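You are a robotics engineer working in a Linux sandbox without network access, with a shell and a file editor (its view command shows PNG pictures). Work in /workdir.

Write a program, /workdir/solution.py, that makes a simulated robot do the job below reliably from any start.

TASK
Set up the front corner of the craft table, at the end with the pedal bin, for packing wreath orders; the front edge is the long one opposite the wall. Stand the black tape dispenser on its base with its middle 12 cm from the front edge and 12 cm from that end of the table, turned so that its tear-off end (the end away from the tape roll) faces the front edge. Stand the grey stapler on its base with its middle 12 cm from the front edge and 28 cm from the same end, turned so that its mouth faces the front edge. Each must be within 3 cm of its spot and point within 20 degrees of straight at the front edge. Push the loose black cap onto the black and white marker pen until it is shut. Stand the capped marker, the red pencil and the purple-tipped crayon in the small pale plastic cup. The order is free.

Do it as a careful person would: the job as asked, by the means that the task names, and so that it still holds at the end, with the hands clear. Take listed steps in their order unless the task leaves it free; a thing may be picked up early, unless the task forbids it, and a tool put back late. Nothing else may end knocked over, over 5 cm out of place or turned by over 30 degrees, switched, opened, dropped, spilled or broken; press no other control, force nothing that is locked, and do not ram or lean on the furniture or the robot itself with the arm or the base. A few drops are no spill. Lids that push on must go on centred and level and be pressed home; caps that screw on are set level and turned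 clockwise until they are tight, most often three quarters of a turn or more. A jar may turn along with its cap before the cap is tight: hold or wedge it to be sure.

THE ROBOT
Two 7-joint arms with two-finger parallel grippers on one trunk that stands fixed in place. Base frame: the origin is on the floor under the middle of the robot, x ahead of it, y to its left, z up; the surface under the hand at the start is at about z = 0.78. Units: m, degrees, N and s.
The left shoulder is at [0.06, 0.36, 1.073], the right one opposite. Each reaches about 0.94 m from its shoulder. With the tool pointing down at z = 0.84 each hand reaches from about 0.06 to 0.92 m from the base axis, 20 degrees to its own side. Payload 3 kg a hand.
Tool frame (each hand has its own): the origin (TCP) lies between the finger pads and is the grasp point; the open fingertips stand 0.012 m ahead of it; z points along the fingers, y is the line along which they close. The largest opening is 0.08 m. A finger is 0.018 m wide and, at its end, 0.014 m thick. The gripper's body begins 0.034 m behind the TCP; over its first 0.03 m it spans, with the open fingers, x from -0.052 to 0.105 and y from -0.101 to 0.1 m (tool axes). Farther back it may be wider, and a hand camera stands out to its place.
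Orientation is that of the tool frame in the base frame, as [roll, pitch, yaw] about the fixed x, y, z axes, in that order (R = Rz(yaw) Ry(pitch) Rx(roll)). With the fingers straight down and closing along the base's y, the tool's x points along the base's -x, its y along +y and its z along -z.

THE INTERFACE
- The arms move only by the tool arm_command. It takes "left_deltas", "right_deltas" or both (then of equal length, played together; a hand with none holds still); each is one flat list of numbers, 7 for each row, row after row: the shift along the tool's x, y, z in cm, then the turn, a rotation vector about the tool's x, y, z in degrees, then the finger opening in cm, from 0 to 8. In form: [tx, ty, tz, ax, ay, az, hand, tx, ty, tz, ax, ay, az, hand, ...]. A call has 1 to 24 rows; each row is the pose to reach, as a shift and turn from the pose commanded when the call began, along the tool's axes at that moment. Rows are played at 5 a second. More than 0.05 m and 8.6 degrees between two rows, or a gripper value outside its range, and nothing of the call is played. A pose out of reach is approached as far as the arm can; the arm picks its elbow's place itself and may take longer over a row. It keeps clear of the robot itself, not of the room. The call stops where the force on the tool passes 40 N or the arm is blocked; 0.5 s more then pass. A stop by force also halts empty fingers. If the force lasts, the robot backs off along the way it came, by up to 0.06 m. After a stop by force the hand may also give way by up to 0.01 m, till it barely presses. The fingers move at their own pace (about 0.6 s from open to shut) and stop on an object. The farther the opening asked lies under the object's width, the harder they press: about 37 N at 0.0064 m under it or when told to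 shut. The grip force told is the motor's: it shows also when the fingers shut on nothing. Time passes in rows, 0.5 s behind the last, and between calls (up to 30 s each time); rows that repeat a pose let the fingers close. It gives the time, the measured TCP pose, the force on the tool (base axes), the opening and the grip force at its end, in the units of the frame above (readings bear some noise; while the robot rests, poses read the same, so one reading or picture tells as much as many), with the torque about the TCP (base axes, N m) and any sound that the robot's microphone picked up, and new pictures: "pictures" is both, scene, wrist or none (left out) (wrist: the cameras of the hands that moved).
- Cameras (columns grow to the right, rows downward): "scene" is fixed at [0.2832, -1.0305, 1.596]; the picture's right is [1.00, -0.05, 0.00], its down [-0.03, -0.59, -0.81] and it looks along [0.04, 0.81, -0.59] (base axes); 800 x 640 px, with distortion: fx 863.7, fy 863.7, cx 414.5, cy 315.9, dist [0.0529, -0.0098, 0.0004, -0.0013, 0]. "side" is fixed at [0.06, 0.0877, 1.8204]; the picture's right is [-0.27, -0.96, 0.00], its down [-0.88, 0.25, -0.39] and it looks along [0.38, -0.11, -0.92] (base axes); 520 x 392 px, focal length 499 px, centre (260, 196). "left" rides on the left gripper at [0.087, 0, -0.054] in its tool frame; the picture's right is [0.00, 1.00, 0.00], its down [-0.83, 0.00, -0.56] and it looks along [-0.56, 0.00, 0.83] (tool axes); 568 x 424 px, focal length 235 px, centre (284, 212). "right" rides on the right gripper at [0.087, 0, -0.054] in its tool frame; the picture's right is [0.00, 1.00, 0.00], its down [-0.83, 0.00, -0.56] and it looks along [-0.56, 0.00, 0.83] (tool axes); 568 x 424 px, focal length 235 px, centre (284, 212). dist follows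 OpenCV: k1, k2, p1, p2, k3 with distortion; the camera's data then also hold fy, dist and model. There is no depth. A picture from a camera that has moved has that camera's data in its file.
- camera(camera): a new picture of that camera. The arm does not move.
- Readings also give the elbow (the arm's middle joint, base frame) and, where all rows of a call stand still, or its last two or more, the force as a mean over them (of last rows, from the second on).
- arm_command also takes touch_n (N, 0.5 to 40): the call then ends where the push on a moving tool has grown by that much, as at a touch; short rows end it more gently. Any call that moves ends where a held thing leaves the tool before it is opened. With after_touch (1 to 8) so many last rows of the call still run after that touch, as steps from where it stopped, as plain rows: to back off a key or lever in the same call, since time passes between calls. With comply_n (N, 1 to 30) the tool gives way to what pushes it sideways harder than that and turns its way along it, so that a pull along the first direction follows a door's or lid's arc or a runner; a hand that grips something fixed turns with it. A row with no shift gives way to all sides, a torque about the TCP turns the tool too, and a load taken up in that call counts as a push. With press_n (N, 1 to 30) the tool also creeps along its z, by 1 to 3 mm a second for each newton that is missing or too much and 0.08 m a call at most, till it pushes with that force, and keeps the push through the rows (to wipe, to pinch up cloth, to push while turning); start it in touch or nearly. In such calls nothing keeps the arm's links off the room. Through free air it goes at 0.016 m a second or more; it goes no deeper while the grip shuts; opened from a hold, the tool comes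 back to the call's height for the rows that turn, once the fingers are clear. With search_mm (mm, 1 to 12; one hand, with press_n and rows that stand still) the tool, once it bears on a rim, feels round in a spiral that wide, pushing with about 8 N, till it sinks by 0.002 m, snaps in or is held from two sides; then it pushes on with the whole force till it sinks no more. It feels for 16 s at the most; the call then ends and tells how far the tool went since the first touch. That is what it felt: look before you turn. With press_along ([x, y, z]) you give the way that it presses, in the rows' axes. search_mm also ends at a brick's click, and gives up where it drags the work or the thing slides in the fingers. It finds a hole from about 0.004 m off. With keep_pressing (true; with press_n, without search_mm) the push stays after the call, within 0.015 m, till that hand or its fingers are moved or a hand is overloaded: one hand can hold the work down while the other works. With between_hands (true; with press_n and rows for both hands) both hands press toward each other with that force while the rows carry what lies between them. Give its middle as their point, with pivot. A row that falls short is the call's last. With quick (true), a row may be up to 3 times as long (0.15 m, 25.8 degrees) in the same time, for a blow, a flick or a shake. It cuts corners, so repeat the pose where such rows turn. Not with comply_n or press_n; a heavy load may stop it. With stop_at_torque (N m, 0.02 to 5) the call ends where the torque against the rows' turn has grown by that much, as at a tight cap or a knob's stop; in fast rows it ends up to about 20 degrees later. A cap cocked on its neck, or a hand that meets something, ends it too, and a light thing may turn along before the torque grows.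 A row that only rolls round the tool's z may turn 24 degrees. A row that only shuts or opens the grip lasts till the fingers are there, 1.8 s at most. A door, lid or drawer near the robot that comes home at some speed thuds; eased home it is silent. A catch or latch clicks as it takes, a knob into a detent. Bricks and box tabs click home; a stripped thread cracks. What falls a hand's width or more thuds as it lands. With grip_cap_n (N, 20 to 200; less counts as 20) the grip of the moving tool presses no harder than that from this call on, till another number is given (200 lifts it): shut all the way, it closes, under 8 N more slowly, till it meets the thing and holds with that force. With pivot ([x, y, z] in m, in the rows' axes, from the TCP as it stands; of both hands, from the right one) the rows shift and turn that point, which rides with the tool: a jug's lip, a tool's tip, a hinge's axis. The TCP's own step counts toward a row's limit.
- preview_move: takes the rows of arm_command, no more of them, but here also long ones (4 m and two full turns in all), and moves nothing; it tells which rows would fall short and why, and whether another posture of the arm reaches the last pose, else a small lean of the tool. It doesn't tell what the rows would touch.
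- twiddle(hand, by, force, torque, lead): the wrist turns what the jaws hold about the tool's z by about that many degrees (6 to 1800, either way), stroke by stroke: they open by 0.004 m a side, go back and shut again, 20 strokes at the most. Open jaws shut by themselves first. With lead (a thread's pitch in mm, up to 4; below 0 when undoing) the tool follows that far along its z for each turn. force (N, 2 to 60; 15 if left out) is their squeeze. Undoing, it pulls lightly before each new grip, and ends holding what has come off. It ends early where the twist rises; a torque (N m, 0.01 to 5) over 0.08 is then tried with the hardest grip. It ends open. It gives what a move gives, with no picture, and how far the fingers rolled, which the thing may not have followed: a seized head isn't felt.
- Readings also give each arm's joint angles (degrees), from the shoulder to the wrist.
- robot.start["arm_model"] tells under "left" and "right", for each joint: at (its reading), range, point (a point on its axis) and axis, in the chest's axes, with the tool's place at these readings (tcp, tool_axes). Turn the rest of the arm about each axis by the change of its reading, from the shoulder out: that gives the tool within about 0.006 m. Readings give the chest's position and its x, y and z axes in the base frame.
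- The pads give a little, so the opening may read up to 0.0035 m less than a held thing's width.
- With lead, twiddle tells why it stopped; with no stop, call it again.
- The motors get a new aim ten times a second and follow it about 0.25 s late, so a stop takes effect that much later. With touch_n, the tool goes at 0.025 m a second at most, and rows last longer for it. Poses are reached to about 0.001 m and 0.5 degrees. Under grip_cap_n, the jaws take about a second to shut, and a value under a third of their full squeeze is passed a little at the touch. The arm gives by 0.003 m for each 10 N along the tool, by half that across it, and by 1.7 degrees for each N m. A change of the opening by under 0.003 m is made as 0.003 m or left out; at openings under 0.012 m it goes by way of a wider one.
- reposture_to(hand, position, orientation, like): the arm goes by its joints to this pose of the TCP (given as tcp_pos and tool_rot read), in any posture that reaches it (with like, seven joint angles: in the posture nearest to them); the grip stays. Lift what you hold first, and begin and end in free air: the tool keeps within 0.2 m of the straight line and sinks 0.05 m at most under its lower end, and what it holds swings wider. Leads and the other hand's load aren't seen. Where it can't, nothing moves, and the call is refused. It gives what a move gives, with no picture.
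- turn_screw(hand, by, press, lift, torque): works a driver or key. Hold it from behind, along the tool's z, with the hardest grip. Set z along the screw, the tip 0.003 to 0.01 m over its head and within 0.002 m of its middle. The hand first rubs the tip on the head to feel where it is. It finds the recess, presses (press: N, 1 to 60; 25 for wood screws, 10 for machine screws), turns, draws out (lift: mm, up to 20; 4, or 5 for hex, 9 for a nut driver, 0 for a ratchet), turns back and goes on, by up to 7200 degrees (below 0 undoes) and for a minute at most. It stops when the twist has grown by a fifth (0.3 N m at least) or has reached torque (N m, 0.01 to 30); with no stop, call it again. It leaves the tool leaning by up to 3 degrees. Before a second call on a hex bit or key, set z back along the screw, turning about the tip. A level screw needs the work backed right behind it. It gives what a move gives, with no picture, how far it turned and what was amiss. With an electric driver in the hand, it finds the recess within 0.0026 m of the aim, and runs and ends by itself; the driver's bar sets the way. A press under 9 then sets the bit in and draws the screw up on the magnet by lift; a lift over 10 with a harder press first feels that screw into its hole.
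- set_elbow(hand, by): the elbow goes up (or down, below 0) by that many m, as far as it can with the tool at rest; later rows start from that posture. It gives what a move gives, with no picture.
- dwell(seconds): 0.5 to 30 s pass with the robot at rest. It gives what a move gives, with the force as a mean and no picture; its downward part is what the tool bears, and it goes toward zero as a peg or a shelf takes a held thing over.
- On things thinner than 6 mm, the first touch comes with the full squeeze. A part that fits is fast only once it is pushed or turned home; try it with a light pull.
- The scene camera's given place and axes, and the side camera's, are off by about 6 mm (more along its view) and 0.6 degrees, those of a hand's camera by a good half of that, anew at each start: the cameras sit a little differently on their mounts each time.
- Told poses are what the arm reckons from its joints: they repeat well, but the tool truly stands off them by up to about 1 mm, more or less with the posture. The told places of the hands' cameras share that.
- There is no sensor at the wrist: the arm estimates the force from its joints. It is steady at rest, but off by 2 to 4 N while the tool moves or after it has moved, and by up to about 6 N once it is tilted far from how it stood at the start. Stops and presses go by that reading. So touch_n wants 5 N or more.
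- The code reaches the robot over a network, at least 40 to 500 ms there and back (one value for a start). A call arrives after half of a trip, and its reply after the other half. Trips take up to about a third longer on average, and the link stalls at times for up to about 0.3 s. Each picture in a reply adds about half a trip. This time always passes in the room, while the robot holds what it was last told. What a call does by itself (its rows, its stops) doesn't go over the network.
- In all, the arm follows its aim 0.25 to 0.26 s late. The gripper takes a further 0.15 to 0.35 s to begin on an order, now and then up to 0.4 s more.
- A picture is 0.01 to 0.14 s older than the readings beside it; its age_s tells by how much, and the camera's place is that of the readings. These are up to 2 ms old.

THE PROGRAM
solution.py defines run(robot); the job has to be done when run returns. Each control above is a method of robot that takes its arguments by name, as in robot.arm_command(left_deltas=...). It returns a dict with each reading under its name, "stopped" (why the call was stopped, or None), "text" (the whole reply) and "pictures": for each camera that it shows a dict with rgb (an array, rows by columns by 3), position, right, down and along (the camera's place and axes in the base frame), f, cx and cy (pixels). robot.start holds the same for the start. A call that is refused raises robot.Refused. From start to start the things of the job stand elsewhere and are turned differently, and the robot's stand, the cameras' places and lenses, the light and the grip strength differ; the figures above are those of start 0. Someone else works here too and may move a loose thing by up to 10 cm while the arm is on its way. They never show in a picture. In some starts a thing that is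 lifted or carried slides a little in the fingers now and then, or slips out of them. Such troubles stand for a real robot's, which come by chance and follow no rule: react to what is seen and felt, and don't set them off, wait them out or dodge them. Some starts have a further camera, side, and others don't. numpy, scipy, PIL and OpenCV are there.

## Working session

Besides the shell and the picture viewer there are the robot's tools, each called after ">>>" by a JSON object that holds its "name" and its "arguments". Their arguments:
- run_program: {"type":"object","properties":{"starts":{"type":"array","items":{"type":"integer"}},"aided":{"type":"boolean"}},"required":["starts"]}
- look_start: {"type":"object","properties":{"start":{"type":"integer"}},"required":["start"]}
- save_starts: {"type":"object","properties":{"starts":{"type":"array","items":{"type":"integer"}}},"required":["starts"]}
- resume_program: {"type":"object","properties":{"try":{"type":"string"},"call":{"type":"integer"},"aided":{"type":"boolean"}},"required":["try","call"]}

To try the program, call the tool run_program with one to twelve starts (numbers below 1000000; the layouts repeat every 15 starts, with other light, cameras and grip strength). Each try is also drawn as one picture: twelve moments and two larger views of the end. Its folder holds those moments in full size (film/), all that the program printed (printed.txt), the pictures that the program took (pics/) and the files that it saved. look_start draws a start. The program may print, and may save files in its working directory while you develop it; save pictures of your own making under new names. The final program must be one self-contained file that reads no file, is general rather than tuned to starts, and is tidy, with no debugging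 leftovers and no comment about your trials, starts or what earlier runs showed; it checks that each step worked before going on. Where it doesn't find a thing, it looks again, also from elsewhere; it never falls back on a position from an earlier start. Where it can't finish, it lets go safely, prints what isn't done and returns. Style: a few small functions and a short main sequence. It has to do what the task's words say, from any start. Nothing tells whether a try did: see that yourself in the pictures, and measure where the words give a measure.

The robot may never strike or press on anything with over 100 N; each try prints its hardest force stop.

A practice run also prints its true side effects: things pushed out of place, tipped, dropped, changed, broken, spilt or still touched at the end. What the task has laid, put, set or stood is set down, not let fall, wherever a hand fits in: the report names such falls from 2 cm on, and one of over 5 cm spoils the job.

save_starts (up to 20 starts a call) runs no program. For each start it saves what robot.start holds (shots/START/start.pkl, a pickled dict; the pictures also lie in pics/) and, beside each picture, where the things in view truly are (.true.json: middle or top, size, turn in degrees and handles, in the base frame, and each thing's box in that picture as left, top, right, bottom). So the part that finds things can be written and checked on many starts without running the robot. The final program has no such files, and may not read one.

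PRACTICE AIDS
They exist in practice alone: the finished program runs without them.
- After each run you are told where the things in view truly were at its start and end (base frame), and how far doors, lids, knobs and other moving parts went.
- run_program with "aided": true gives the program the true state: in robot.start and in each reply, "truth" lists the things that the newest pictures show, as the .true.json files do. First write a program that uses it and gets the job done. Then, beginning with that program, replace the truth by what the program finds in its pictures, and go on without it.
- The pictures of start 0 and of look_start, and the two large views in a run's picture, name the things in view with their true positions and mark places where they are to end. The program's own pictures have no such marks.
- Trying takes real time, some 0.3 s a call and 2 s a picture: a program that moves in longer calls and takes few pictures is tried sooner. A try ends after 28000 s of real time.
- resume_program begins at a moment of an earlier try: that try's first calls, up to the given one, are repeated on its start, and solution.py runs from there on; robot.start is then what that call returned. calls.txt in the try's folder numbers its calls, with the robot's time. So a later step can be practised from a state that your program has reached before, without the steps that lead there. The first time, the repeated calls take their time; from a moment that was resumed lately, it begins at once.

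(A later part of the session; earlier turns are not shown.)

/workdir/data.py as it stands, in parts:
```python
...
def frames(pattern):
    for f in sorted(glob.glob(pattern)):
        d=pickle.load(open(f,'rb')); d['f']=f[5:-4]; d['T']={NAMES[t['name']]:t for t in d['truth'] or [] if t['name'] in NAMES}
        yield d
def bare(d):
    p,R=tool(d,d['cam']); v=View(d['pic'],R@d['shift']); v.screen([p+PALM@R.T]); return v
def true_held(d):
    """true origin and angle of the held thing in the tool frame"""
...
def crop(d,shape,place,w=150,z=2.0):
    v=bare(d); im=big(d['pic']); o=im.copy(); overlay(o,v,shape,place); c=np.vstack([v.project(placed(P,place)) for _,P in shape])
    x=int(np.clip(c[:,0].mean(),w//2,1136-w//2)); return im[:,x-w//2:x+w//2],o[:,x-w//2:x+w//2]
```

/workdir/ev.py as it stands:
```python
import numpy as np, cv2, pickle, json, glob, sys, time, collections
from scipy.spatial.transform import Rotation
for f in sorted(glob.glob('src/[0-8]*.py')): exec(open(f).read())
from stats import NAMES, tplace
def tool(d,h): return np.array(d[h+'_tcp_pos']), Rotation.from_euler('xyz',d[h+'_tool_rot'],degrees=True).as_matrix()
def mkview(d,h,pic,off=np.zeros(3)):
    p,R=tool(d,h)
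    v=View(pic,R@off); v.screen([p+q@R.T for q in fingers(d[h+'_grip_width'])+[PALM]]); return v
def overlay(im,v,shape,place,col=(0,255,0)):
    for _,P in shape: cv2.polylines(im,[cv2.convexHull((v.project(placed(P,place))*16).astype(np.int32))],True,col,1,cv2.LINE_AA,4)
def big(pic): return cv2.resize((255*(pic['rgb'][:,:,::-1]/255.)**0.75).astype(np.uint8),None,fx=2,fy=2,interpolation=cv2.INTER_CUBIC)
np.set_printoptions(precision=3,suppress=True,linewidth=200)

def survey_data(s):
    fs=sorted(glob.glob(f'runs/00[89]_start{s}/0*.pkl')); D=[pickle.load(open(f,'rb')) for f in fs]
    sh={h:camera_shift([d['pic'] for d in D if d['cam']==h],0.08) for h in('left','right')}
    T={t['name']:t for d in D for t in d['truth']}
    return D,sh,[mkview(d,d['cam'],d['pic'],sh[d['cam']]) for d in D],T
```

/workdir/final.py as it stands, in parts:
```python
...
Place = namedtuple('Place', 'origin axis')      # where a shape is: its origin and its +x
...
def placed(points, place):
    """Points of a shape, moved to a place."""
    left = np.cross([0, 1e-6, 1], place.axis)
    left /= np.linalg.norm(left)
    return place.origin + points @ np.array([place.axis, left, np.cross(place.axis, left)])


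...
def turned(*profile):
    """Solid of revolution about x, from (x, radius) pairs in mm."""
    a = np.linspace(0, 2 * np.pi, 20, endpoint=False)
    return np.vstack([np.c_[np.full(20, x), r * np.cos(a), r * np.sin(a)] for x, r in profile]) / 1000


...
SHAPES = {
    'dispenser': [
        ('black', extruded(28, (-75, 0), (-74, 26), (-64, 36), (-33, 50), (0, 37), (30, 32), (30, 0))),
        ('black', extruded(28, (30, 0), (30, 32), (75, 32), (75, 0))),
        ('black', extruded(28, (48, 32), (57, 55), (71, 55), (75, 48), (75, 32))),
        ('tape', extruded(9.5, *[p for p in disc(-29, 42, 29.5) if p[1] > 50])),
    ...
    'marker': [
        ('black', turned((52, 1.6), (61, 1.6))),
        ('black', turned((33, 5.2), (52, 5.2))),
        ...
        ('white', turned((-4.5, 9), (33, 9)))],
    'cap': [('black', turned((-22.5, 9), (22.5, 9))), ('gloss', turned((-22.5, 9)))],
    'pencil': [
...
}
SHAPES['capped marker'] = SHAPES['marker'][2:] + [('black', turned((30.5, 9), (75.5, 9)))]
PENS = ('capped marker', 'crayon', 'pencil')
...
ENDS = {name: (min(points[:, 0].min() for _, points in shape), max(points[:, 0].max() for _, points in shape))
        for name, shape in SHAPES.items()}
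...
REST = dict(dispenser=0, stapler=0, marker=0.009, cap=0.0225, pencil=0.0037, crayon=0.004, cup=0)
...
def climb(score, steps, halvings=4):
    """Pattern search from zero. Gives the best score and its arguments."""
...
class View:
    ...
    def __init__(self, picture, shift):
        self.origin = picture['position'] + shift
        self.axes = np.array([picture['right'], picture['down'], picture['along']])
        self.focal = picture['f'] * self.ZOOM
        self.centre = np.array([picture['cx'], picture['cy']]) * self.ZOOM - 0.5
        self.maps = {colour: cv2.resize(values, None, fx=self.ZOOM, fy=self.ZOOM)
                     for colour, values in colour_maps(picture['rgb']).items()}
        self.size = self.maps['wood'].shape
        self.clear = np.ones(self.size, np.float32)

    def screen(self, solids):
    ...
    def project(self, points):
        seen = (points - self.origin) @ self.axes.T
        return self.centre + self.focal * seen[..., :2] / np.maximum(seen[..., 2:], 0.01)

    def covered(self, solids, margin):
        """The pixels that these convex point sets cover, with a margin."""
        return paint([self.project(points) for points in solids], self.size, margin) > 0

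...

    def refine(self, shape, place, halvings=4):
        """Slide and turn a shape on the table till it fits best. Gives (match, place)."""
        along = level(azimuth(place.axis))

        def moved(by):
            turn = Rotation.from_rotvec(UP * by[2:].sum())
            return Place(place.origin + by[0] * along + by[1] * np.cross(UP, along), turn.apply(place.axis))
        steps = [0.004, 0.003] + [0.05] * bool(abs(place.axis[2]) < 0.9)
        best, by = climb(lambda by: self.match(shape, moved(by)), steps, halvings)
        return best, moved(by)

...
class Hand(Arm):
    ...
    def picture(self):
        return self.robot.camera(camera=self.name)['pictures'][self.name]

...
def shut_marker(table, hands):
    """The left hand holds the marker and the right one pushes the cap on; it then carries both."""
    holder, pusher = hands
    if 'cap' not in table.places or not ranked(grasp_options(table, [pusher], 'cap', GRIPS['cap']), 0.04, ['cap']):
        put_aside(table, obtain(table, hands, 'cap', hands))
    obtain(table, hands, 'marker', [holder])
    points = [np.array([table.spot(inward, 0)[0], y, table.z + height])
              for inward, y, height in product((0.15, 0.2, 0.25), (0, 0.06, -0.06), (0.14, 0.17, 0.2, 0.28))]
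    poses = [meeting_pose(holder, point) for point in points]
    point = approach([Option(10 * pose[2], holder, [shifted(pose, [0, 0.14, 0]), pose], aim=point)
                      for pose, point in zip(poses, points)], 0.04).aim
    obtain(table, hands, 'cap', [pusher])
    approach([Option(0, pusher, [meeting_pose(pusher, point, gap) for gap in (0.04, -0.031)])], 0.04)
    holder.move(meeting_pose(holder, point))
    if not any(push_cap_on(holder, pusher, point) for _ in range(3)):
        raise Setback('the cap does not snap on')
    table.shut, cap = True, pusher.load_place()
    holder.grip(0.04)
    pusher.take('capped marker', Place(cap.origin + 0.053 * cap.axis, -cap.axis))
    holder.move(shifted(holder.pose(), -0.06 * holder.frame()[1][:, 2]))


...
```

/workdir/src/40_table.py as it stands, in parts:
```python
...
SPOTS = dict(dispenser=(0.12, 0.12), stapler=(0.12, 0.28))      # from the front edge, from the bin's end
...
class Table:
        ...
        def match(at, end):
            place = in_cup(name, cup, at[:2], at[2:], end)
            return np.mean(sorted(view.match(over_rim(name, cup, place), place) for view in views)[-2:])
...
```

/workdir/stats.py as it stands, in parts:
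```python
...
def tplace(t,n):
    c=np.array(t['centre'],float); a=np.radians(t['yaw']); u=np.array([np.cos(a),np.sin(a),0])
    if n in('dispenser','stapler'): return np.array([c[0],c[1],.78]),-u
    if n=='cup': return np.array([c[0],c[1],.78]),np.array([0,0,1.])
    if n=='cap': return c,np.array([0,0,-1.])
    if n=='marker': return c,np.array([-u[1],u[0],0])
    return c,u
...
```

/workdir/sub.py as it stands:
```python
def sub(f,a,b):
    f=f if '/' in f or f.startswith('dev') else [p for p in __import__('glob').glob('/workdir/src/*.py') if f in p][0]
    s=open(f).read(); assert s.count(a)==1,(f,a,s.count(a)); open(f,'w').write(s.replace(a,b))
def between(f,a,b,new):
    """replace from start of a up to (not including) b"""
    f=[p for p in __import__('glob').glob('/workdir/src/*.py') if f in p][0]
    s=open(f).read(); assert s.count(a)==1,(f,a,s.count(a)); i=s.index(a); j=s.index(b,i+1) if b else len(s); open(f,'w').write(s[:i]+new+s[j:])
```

View /workdir/v/a.png

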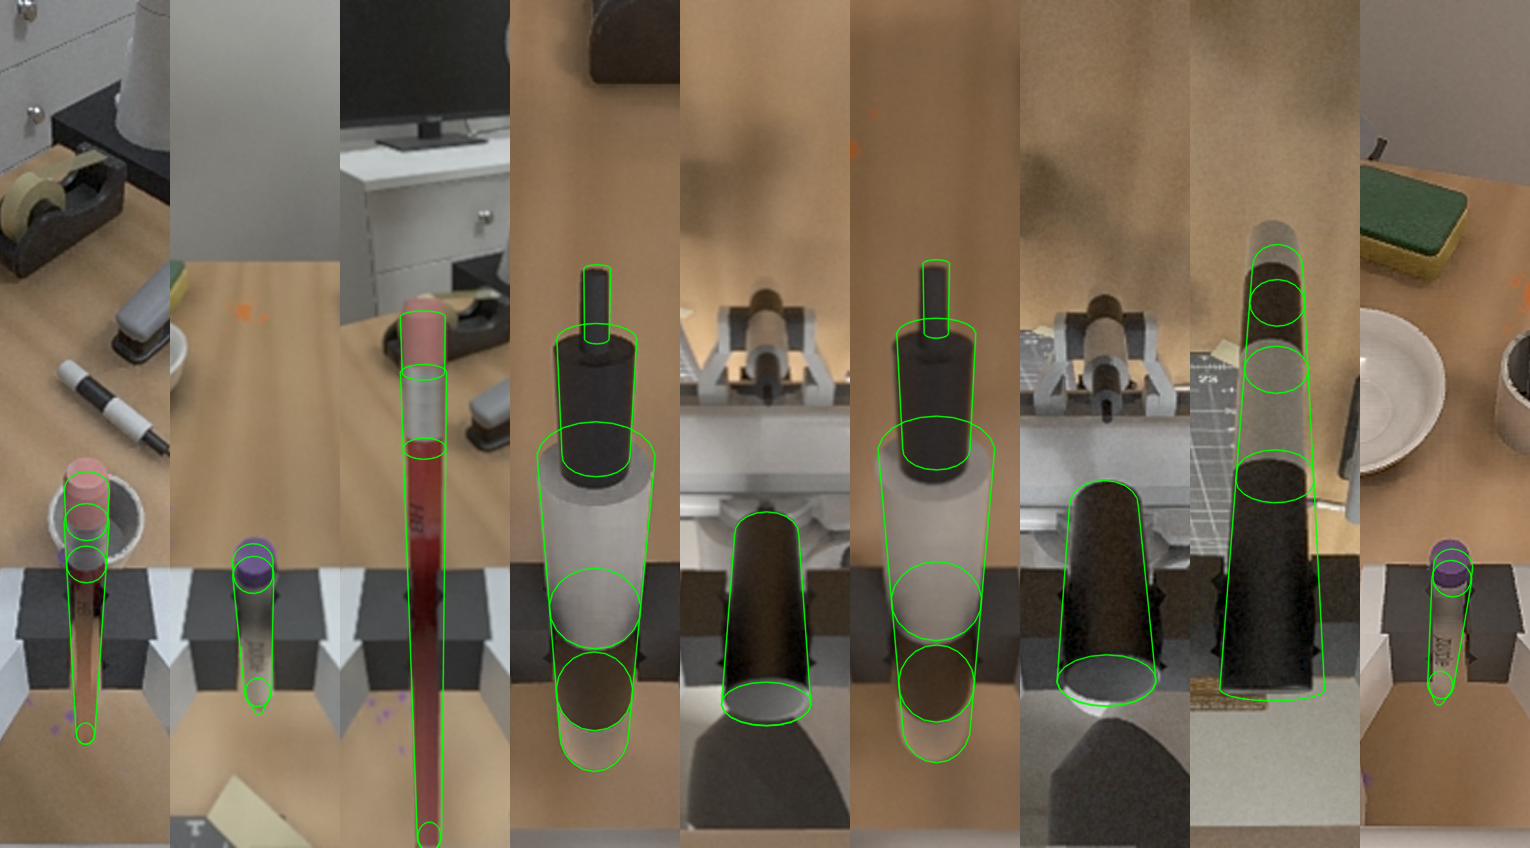

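```bash
cd /workdir; python3 - <<'E'
from sub import *
sub('vision',"""        self.size = self.maps['wood'].shape
""","""        self.size = self.maps['wood'].shape
        self.shades = cv2.resize(cv2.GaussianBlur(np.sqrt(picture['rgb'], dtype=np.float32), (0, 0), 0.6), self.size[::-1])
""")
sub('vision',"""    def refine(self, shape""",'''    def tracer(self, shape, place):
        """A function that tells, from 0 to 1, how well the edges that a shape shows at a place fit at places close by."""
        solids = sorted((points for _, points in shape), key=lambda points: np.linalg.norm(placed(points, place) - self.origin, axis=1).min())
        hidden, edges = np.uint8(self.clear == 0), []
        for points in solids:
            pixels = self.project(placed(points, place))
            ring = points[cv2.convexHull(np.float32(pixels), returnPoints=False).ravel()]
            for a, b in zip(ring, np.roll(ring, 1, 0)):
                count = int(np.sqrt(np.linalg.norm(b - a) / 0.001)) + 1
                spots = a + np.outer(np.arange(0.5, count), b - a) / count
                seen = self.project(placed(np.vstack([a, b, spots]), place))
                free = map_coordinates(hidden, seen[2:, ::-1].T, order=0, cval=1) == 0
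                across = (seen[1] - seen[0])[::-1] * [1, -1]
                edges += [(*spot, *across / np.linalg.norm(across)) for spot in spots[free]]
            hidden |= self.covered([placed(points, place)], 0)
        spots, across = np.split(np.reshape(edges, (-1, 5)), [3], 1)

        def score(place):
            pixels = np.float32(self.project(placed(spots, place)) + [1.5 * across, -1.5 * across])
            steps = np.linalg.norm(np.diff(cv2.remap(self.shades, pixels, None, cv2.INTER_LINEAR), axis=0), axis=2)
            return float(np.mean(steps / (steps + 1.5)))
        return score if edges else lambda place: 0.0

    def refine(self, shape''')
sub('shapes',"""    a = np.linspace(0, 2 * np.pi, 20, endpoint=False)
    return np.vstack([np.c_[np.full(20, x), r""","""    a = np.linspace(0, 2 * np.pi, 24, endpoint=False)
    return np.vstack([np.c_[np.full_like(a, x), r""")
E
cat > cal.py <<'E'
from data import *
MK={'marker':(lambda p:[('black',turned((p[3],p[8]),(p[4],p[8]))),('black',turned((p[2],p[7]),(p[3],p[7]))),('white',turned((p[5],p[6]),(p[0],p[6]))),('black',turned((p[0],p[6]),(p[1],p[6]))),('white',turned((p[1],p[6]),(p[2],p[6])))],[-36.5,-4.5,30,50,60.5,-60,9,5.2,1.6]),
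'cap':(lambda p:[('black',turned((p[0],p[2]),(p[1],p[2]))),('gloss',turned((p[0],p[2])))],[-22.5,22.5,9]),
'pencil':(lambda p:[('any',turned((p[3],p[5]),(p[4],.5))),('pink',turned((p[0],p[6]),(p[1],p[6]))),('metal',turned((p[1],p[7]),(p[2],p[7]))),('red',turned((p[2],p[5]),(p[3],p[5])))],[-88,-77,-63,70,86,3.7,3.4,3.7]),
'crayon':(lambda p:[('purple',turned((p[0],p[4]),(p[1],p[4]))),('purple',turned((p[2],p[4]),(p[3],p[6]))),('white',turned((p[1],p[5]),(p[2],p[5])))],[-47,-41,29,46,3.8,4,1.6])}
S=collections.defaultdict(list)
for d in frames('runs/01[014]_start*/*.pkl'):
    p,R=tool(d,d['cam'])
    if d['load'] and d['load'][0] in MK and any(k in d['f'] for k in('lower','push','shut')):
        t=true_held(d)
        if t: S[d['load'][0],'held'].append((bare(d),Place(p+R@t.origin,R@t.axis),R))
    elif 'fetch' in d['f'] and not d['load']:
        for n,t in d['T'].items():
            if n in MK and np.linalg.norm((np.array(t['centre'])-p)[:2])<.06 and t['tilt'] in(0,90) and len(S[n,'table'])<10:
                o,a=tplace(t,n); o[2]=.78+REST[n]; S[n,'table'].append((mkview(d,d['cam'],d['pic'],d['shift']),Place(o,a),R))
    for k in S:
        if S[k]: S[k][-1][0].maps=None
for (n,kind),items in sorted(S.items()):
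    mk,p0=MK[n]; items=items[:12]; res=[]
    for v,pl,R in items:
        sc=v.tracer(mk(p0),pl); _,by=climb(lambda by:sc(Place(pl.origin+by[0]*R[:,1],pl.axis+by[1]*R[:,1])),[.0004,.004],2); pl=Place(pl.origin+by[0]*R[:,1],pl.axis+by[1]*R[:,1])
        row=[]
        for k in range(len(p0)):
            ds=np.arange(-4,4.1,.5) if abs(p0[k])>10 or p0[k]<0 else np.arange(-.8,.81,.1)
            row.append([v.tracer(mk(np.array(p0)+np.eye(len(p0))[k]*dd),pl)(pl) for dd in ds])
        res.append(row)
    res=np.array(res); sc=np.array([.5 if abs(x)>10 or x<0 else .1 for x in p0])
    print(n,kind,len(items),'best',(p0+(res.mean(0).argmax(1)-8)*sc).round(1),'\n   median',(p0+(np.median(res.argmax(2),0)-8)*sc).round(1),'sd',(res.argmax(2).std(0)*sc).round(1),flush=True)
E
time python3 cal.py
```

```text
cap held 12 best [-22.   23.    8.9] 
   median [-21.8  22.8   8.9] sd [0.4 0.5 0.3]
cap table 10 best [-21.   23.5   8.7] 
   median [-21.   23.8   8.6] sd [1.3 2.2 0.3]
crayon held 10 best [-50.  -45.   28.5  42.    3.8   4.1   1.1] 
   median [-49.2 -44.8  28.5  42.    3.8   4.2   0.8] sd [2.9 2.2 3.2 2.4 0.3 0.4 0.4]
crayon table 9 best [-46.  -41.   28.   45.    3.8   3.9   1.4] 
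   median [-46.  -41.5  28.5  45.    3.8   3.9   1.1] sd [1.6 0.9 1.2 1.4 0.2 0.3 0.4]
marker held 12 best [-37.5  -6.5  30.   50.   60.  -58.    9.1   5.4   1.7] 
   median [-36.8  -6.   30.2  50.5  60.2 -57.2   9.1   5.4   1.6] sd [1.5 1.3 0.9 0.7 0.6 1.6 0.3 0.3 0.3]
marker table 10 best [-37.   -6.5  29.5  49.5  59.5 -59.    8.9   5.7   1.6] 
   median [-37.   -6.5  30.   49.5  59.5 -59.2   9.    5.2   1.5] sd [1.6 0.8 1.4 1.4 1.2 1.4 0.3 0.3 0.3]
pencil held 12 best [-86.5 -78.5 -63.   70.   86.    3.3   3.4   3.7] 
   median [-87.2 -78.  -65.   70.2  86.    3.3   3.5   3.7] sd [1.1 1.8 2.1 3.1 2.6 0.3 0.3 0.4]
pencil table 10 best [-84.  -76.  -63.   72.   90.    3.8   3.3   3.9] 
   median [-84.5 -75.8 -62.8  73.   89.2   3.9   3.2   3.9] sd [0.9 1.8 1.2 1.1 2.3 0.2 0.4 0.4]
real	1m27.134s
user	1m25.576s
sys	0m2.601s
```

```bash
cd /workdir; python3 - <<'E'
from sub import *
between('shapes',"        ('black', turned((52, 1.6)","    'cap': [","""        ('black', turned((50, 1.6), (60, 1.6))),
        ('black', turned((30, 5.4), (50, 5.4))),
        ('white', turned((-60, 7.5), (-58, 9), (-37, 9))),
        ('black', turned((-37, 9), (-6.5, 9))),
        ('white', turned((-6.5, 9), (30, 9)))],
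""")
sub('shapes',"turned((30.5, 9), (75.5, 9))","turned((30, 9), (75, 9))")
sub('steps',"0.053 * cap.axis","0.0525 * cap.axis")
sub('vision',"""            pixels = np.float32(self.project(placed(spots, place)) + [1.5 * across, -1.5 * across])
""","""            pixels = np.float32(self.project(placed(spots, place)) + [reach * across, -reach * across])
""")
sub('vision',"        def score(place):","        def score(place, reach=1.5):")
sub('head',"""    left = np.cross([0, 1e-6, 1], place.axis)
    left /= np.linalg.norm(left)
    return place.origin + points @ np.array([place.axis, left, np.cross(place.axis, left)])
""","""    x, y, z = place.axis + [1e-9, 0, 0]
    flat = np.hypot(x, y)
    return place.origin + points @ np.array([place.axis, [-y / flat, x / flat, 0], [-z * x / flat, -z * y / flat, flat]])
""")
E
cat > eh.py <<'E'
from data import *
import sys
def items(pat='runs/01[014]_start*/*.pkl'):
    for d in frames(pat):
        if d['load'] and d['load'][0] not in SPOTS and any(k in d['f'] for k in('lower','push','shut')):
            t=true_held(d)
            if t: yield d,t
def fit(v,n,held,p,R,mode):
    def slid(by):
        c,s=np.cos(by[2]),np.sin(by[2]); T=np.array([[c,0,s],[0,1,0],[-s,0,c]])
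        return Place(p+R@(T@held.origin+[by[0],by[3],by[1]]),R@(T@held.axis))
    spread=np.array([.005,.003,.12,.001])
    pen=lambda by: np.sum((by/spread)**2)
    trace=v.tracer(SHAPES[n],slid(np.zeros(4)))
    _,a=climb(lambda by:v.match(SHAPES[n],slid(by))-.01*pen(by),spread/2,2)
    if mode==0: return slid(a)
    starts=[a,0*a]+([*(spread*[i,j,k,0] for i,j,k in product((-1,0,1),repeat=3))] if mode>1 else [])
    out=[]
    for s in starts:
        _,b=climb(lambda by:trace(slid(s+by),4)-.003*pen(s+by),spread/2,1); s=s+b
        sc,b=climb(lambda by:trace(slid(s+by))-.003*pen(s+by),spread/4,2); out.append((sc+(.3*v.match(SHAPES[n],slid(s+b)) if mode==3 else 0),s+b))
    return slid(max(out,key=lambda e:e[0])[1])
def point(n,pl):
    ends=[pl.origin+e*pl.axis for e in ENDS[n]]
    return ends[1] if n in('marker','cap') else max(ends,key=np.linalg.norm)
if __name__=='__main__':
    rng=np.random.default_rng(0); E=collections.defaultdict(list)
    for d,t in items():
        n=d['load'][0]
        if n not in sys.argv[1].split(','): continue
        p,R=tool(d,d['cam']); v=bare(d); side=np.cross([0,1,0],t.axis)
        T=Rotation.from_rotvec([0,rng.normal(0,.07),0]); held=Place(T.apply(t.origin*[1,0,1])+rng.normal(0,1,3)*[.003,0,.002],T.apply(t.axis))
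        row=[(point(n,held)-point(n,t))@side]
        for mode in range(4):
            f=fit(v,n,held,p,R,mode); f=Place((f.origin-p)@R,f.axis@R); row.append((point(n,f)-point(n,t))@side)
        E[n].append(row)
    for n,e in E.items():
        print(n)
        for lab,c in zip('init reg two multi m+r'.split(),np.array(e).T*1e3): print(f'  {lab:5} mean {c.mean():.1f} rms {np.sqrt((c**2).mean()):.1f}',' '.join(f'{x:.0f}' for x in c))
E
export OMP_NUM_THREADS=1; python3 eh.py marker,crayon > m1.txt & python3 eh.py "cap,pencil,capped marker" > m2.txt; wait; cat m1.txt m2.txt
```

```text
crayon
  init  mean -1.0 rms 5.0 1 -4 -1 -8 -5 -4 3 -0 -2 11
  reg   mean -0.5 rms 2.8 -1 -7 1 1 -2 3 2 2 -2 -2
  two   mean 2.0 rms 5.3 7 1 0 -4 4 -4 2 3 -2 13
  multi mean 4.7 rms 8.5 -4 1 0 3 21 4 10 3 11 -4
  m+r   mean 4.7 rms 8.5 -4 1 0 3 21 4 10 3 11 -4
marker
  init  mean -2.1 rms 5.9 -4 -10 -1 6 -2 -1 -6 -8 -3 -1 3 2 -7 3 -9 -4 4 6 4 -14
  reg   mean 1.6 rms 2.2 2 0 2 3 3 1 1 2 0 3 2 1 0 3 -2 0 3 5 3 1
  two   mean 0.0 rms 0.9 -2 -1 -0 1 1 0 -0 1 0 0 2 -1 -1 -0 -1 -1 2 -0 -1 -1
  multi mean -0.2 rms 0.8 -2 -1 -0 1 1 0 -0 1 0 -0 0 -1 -1 -1 -1 -1 0 -0 1 -1
  m+r   mean -0.2 rms 0.8 -2 -1 -0 1 1 0 -0 1 0 -0 0 -1 -1 -1 -1 -1 0 -0 1 -1
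pencil
  init  mean -1.6 rms 8.2 1 -3 -7 -23 -3 -5 -9 6 11 -2 2 2 6 2
  reg   mean 1.1 rms 10.8 27 -5 -12 -17 -11 3 1 10 15 0 2 1 -1 3
  two   mean 1.8 rms 5.4 -0 6 1 -3 -2 0 -0 13 14 -1 -2 1 -2 2
  multi mean 1.6 rms 4.4 -0 1 7 1 -2 0 4 13 1 -1 -2 1 -4 3
  m+r   mean -0.1 rms 7.5 -0 1 7 1 -2 0 4 13 1 -1 -2 -23 -4 3
cap
  init  mean 1.2 rms 3.5 4 1 2 3 -5 -0 -5 1 0 -1 -2 4 6 5 -3 5 7 1 -0 1
  reg   mean 0.9 rms 1.8 3 -0 -1 1 1 -1 -1 2 -1 2 -1 4 0 3 0 0 0 4 2 0
  two   mean -0.7 rms 1.2 -1 -1 -2 -1 -1 -1 -2 -1 -1 0 -3 -0 -1 -0 -1 -1 -1 2 -0 -1
  multi mean -1.0 rms 1.2 -1 -1 -2 -1 -1 -0 -2 -1 -1 -0 -2 -0 -0 -1 -1 -1 -1 -3 -0 -1
  m+r   mean -1.0 rms 1.2 -1 -1 -2 -1 -1 -0 -2 -1 -1 -0 -2 -0 -0 -1 -1 -1 -1 -3 -0 -1
capped marker
  init  mean 3.6 rms 8.8 -8 6 3 -3 16 8
  reg   mean -1.9 rms 4.8 -0 5 -5 -9 1 -2
  two   mean -1.3 rms 3.4 1 2 -7 -3 1 -2
  multi mean 2.2 rms 3.6 1 2 7 4 1 -2
  m+r   mean 2.2 rms 3.6 1 2 7 4 1 -2
```

```bash
cd /workdir; python3 - <<'E'
from eh import *
rng=np.random.default_rng(0); ims=[]
for d,t in items():
    n=d['load'][0]
    if n not in('crayon',): continue
    p,R=tool(d,d['cam']); v=bare(d)
    T=Rotation.from_rotvec([0,rng.normal(0,.07),0]); held=Place(T.apply(t.origin*[1,0,1])+rng.normal(0,1,3)*[.003,0,.002],T.apply(t.axis))
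    f=fit(v,n,held,p,R,2); a,b=crop(d,SHAPES[n],f,70); ims.append(cv2.resize(np.hstack([a,b])[440:800],None,fx=1.25,fy=1.25,interpolation=cv2.INTER_CUBIC))
    print(d['f'],((f.origin-p)@R*1e3).round(1),(t.origin*1e3).round(1),(f.axis@R).round(2),t.axis.round(2))
cv2.imwrite('v/a.png',np.hstack(ims))
E
```

```text
010_start0/028_lower_into_cup [-27.1   0.2  13.9] [-30.7  -0.3  16.4] [-0.98 -0.    0.19] [-0.97  0.    0.23]
011_start0/023_lower_into_cup [-31.2  -0.4  16.5] [-30.7   0.1  15.3] [-0.99 -0.    0.16] [-0.99  0.    0.17]
011_start1/032_lower_into_cup [-29.3   0.2  15.6] [-29.9  -0.2  15.1] [-0.99 -0.    0.17] [-0.99  0.    0.17]
014_start3/059_lower_into_cup [-22.6  -0.9  12.5] [-27.9   0.   15.4] [ 0.98  0.   -0.2 ] [ 0.97  0.   -0.22]
014_start4/025_lower_into_cup [-23.    0.3  28.2] [-31.5   0.6  19.5] [-0.86 -0.    0.51] [-0.95  0.    0.3 ]
014_start5/028_lower_into_cup [-21.8   0.4  11.6] [-26.5   0.2  14.8] [ 0.98  0.   -0.19] [ 0.97  0.   -0.25]
014_start6/054_lower_into_cup [-25.9  -0.3  18.5] [-32.1   0.5  15.6] [-0.95 -0.    0.31] [-0.98  0.    0.2 ]
014_start7/046_lower_into_cup [-20.7   0.1  10.1] [-25.8   0.3  14.3] [ 0.98 -0.   -0.2 ] [ 0.98  0.   -0.22]
014_start8/033_lower_into_cup [-28.7   0.7  21.2] [-32.8  -0.2  15.2] [-0.95 -0.    0.32] [-0.98  0.    0.22]
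014_start8/057_lower_into_cup [-29.1   0.2  14. ] [-29.7   0.6  14.7] [-0.98  0.    0.19] [-0.97  0.    0.25]
```

View /workdir/v/a.png

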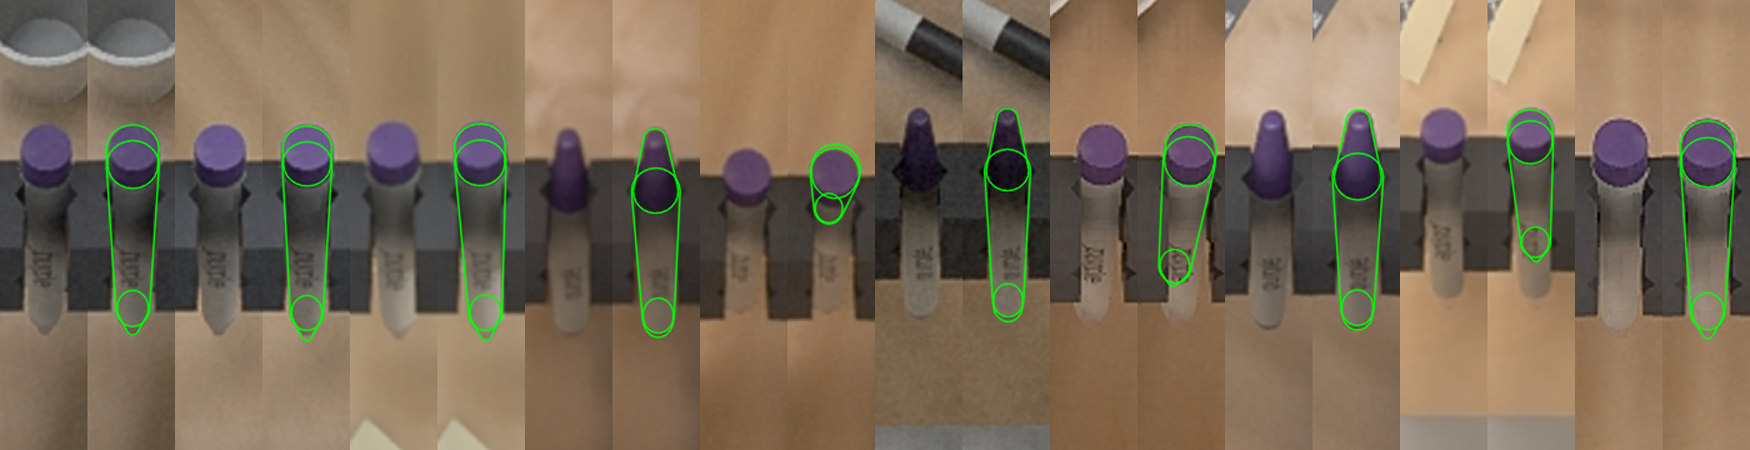

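```bash
cd /workdir && wc -l src/* && cat src/00_head.py src/10_shapes.py
```

```text
   47 src/00_head.py
   79 src/10_shapes.py
  256 src/20_vision.py
   93 src/30_reach.py
  151 src/40_table.py
  211 src/50_hand.py
  288 src/60_steps.py
   37 src/90_main.py
 1162 total
"""Set up the craft table's corner: tape dispenser, stapler, and three pens in the cup."""
from collections import namedtuple
from contextlib import suppress
from itertools import product

import cv2
import numpy as np
from scipy.ndimage import map_coordinates, maximum_filter1d
from scipy.spatial import KDTree
from scipy.spatial.transform import Rotation

UP = np.array([0.0, 0.0, 1.0])
CAMERA = np.array([0.0866, 0, -0.0537])         # a hand camera's nominal place and axes in the tool frame
CAMERA_AXES = np.array([[0, 1, 0], [-0.8271, 0, -0.562], [-0.562, 0, 0.8271]])
FINGERTIPS = 0.0125                             # how far they stand ahead of the TCP
Place = namedtuple('Place', 'origin axis')      # where a shape is: its origin and its +x


class Setback(Exception):
    """A step did not work; it may be tried again after a fresh look."""


class NoRoom(Setback):
    """No hand has room and reach for a step."""


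def level(degrees):
    """Horizontal unit vector with this azimuth."""
    angle = np.radians(degrees)
    return np.stack([np.cos(angle), np.sin(angle), 0 * angle], -1)


def azimuth(vector):
    return np.degrees(np.arctan2(vector[1], vector[0]))


def wrap(degrees):
    return (degrees + 180) % 360 - 180


def placed(points, place):
    """Points of a shape, moved to a place."""
    x, y, z = place.axis + [1e-9, 0, 0]
    flat = np.hypot(x, y)
    return place.origin + points @ np.array([place.axis, [-y / flat, x / flat, 0], [-z * x / flat, -z * y / flat, flat]])


# ---------------------------------------------------------------- shapes
# A shape is a list of (colour, convex point set), listed from underneath to on top.
# Its +x is its front: the tear-off end, the mouth, the nib, the point, the cap's mouth.

def turned(*profile):
    """Solid of revolution about x, from (x, radius) pairs in mm."""
    a = np.linspace(0, 2 * np.pi, 24, endpoint=False)
    return np.vstack([np.c_[np.full_like(a, x), r * np.cos(a), r * np.sin(a)] for x, r in profile]) / 1000


def extruded(half_width, *outline, y=0):
    """Prism along y, from (x, z) pairs in mm."""
    return np.array([(x, y + side * half_width, z) for x, z in outline for side in (-1, 1)]) / 1000


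def disc(x, z, radius):
    return [(x + radius * np.cos(a), z + radius * np.sin(a)) for a in np.linspace(0, 2 * np.pi, 16, endpoint=False)]


SHAPES = {
    'dispenser': [
        ('black', extruded(28, (-75, 0), (-74, 26), (-64, 36), (-33, 50), (0, 37), (30, 32), (30, 0))),
        ('black', extruded(28, (30, 0), (30, 32), (75, 32), (75, 0))),
        ('black', extruded(28, (48, 32), (57, 55), (71, 55), (75, 48), (75, 32))),
        ('tape', extruded(9.5, *[p for p in disc(-29, 42, 29.5) if p[1] > 50])),
        ('tape', extruded(9.5, (-25, 71.5), (66, 56)))],
    'stapler': [
        ('black', extruded(18.5, (-73, 0), (-73, 9), (73, 9), (73, 0))),
        ('any', extruded(10, (29, 9), (62, 9))),
        ('any', extruded(10, (-40, 22), (66, 33), (66, 42), (-40, 30))),
        ('black', extruded(12, (-70, 9), (-70, 27), (-39, 29), (-39, 9))),
        ('grey', np.vstack([extruded(17, (-62, 27), (-62, 37), (0, 48), (56, 51), (58, 42)),
                            extruded(10, (-72, 26), (-72, 38), (-55, 45), (0, 55), (45, 57), (67, 53), (69, 43))]))],
    'marker': [
        ('black', turned((50, 1.6), (60, 1.6))),
        ('black', turned((30, 5.4), (50, 5.4))),
        ('white', turned((-60, 7.5), (-58, 9), (-37, 9))),
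        ('black', turned((-37, 9), (-6.5, 9))),
        ('white', turned((-6.5, 9), (30, 9)))],
    'cap': [('black', turned((-22.5, 9), (22.5, 9))), ('gloss', turned((-22.5, 9)))],
    'pencil': [
        ('any', turned((73, 3.5), (86, 0.5))),
        ('pink', turned((-86, 3.4), (-77, 3.4))),
        ('metal', turned((-77, 3.7), (-63, 3.7))),
        ('red', turned((-63, 3.7), (73, 3.7)))],
    'crayon': [
        ('purple', turned((-46, 3.8), (-41, 3.8))),
        ('purple', turned((29, 3.7), (46, 1.6))),
        ('white', turned((-41, 4), (29, 4)))],
    'cup': [
        ('pale', turned((0, 23.5), (60, 27.8))),
        ('rim', turned((60, 27.8))),
        ('hollow', turned((60, 25)))],
}
SHAPES['capped marker'] = SHAPES['marker'][2:] + [('black', turned((30, 9), (75, 9)))]
PENS = ('capped marker', 'crayon', 'pencil')
WIDTH = {name: 2 * max(points[:, 1].max() for _, points in shape) for name, shape in SHAPES.items()}
ENDS = {name: (min(points[:, 0].min() for _, points in shape), max(points[:, 0].max() for _, points in shape))
        for name, shape in SHAPES.items()}
# The gripper's body, its camera and the wrist, in the tool frame.
BODY = [extruded(102, (x, z), (x + 11, z)) for x, z in ((-22, -34), (0, -34), (11, -34), (-33, -60), (22, -60), (-33, -100), (22, -100))]
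BODY += [extruded(20, (-52, -39), (-52, -80), (-30, -39)), extruded(28, (70, -38), (105, -38), (105, -78), (30, -50))]
BODY += [turned((-220, 50), (-100, 47))[:, ::-1]]


def fingers(opening):
    """The two fingers in the tool frame."""
    profiles = ([(0, 12), (14, 12), (15, -6), (0, -6)], [(9, -6), (17, -6), (27, -30), (27, -45), (4, -45)])
    return [np.array([(x, side * (500 * opening + y), z) for x in (-9, 9) for y, z in profile]) / 1000
            for profile in profiles for side in (-1, 1)]


def filled(solids, spacing):
    """Points all over some convex point sets, about this far apart."""
    points = np.vstack([np.linspace(*solid[np.array(np.triu_indices(len(solid)))], 50).reshape(-1, 3) for solid in solids])
    return points[np.unique(np.rint(points / spacing) @ [1, 1e3, 1e6], return_index=True)[1]]


CLOUDS = {name: filled([points for _, points in shape], 0.003) for name, shape in SHAPES.items()}
```

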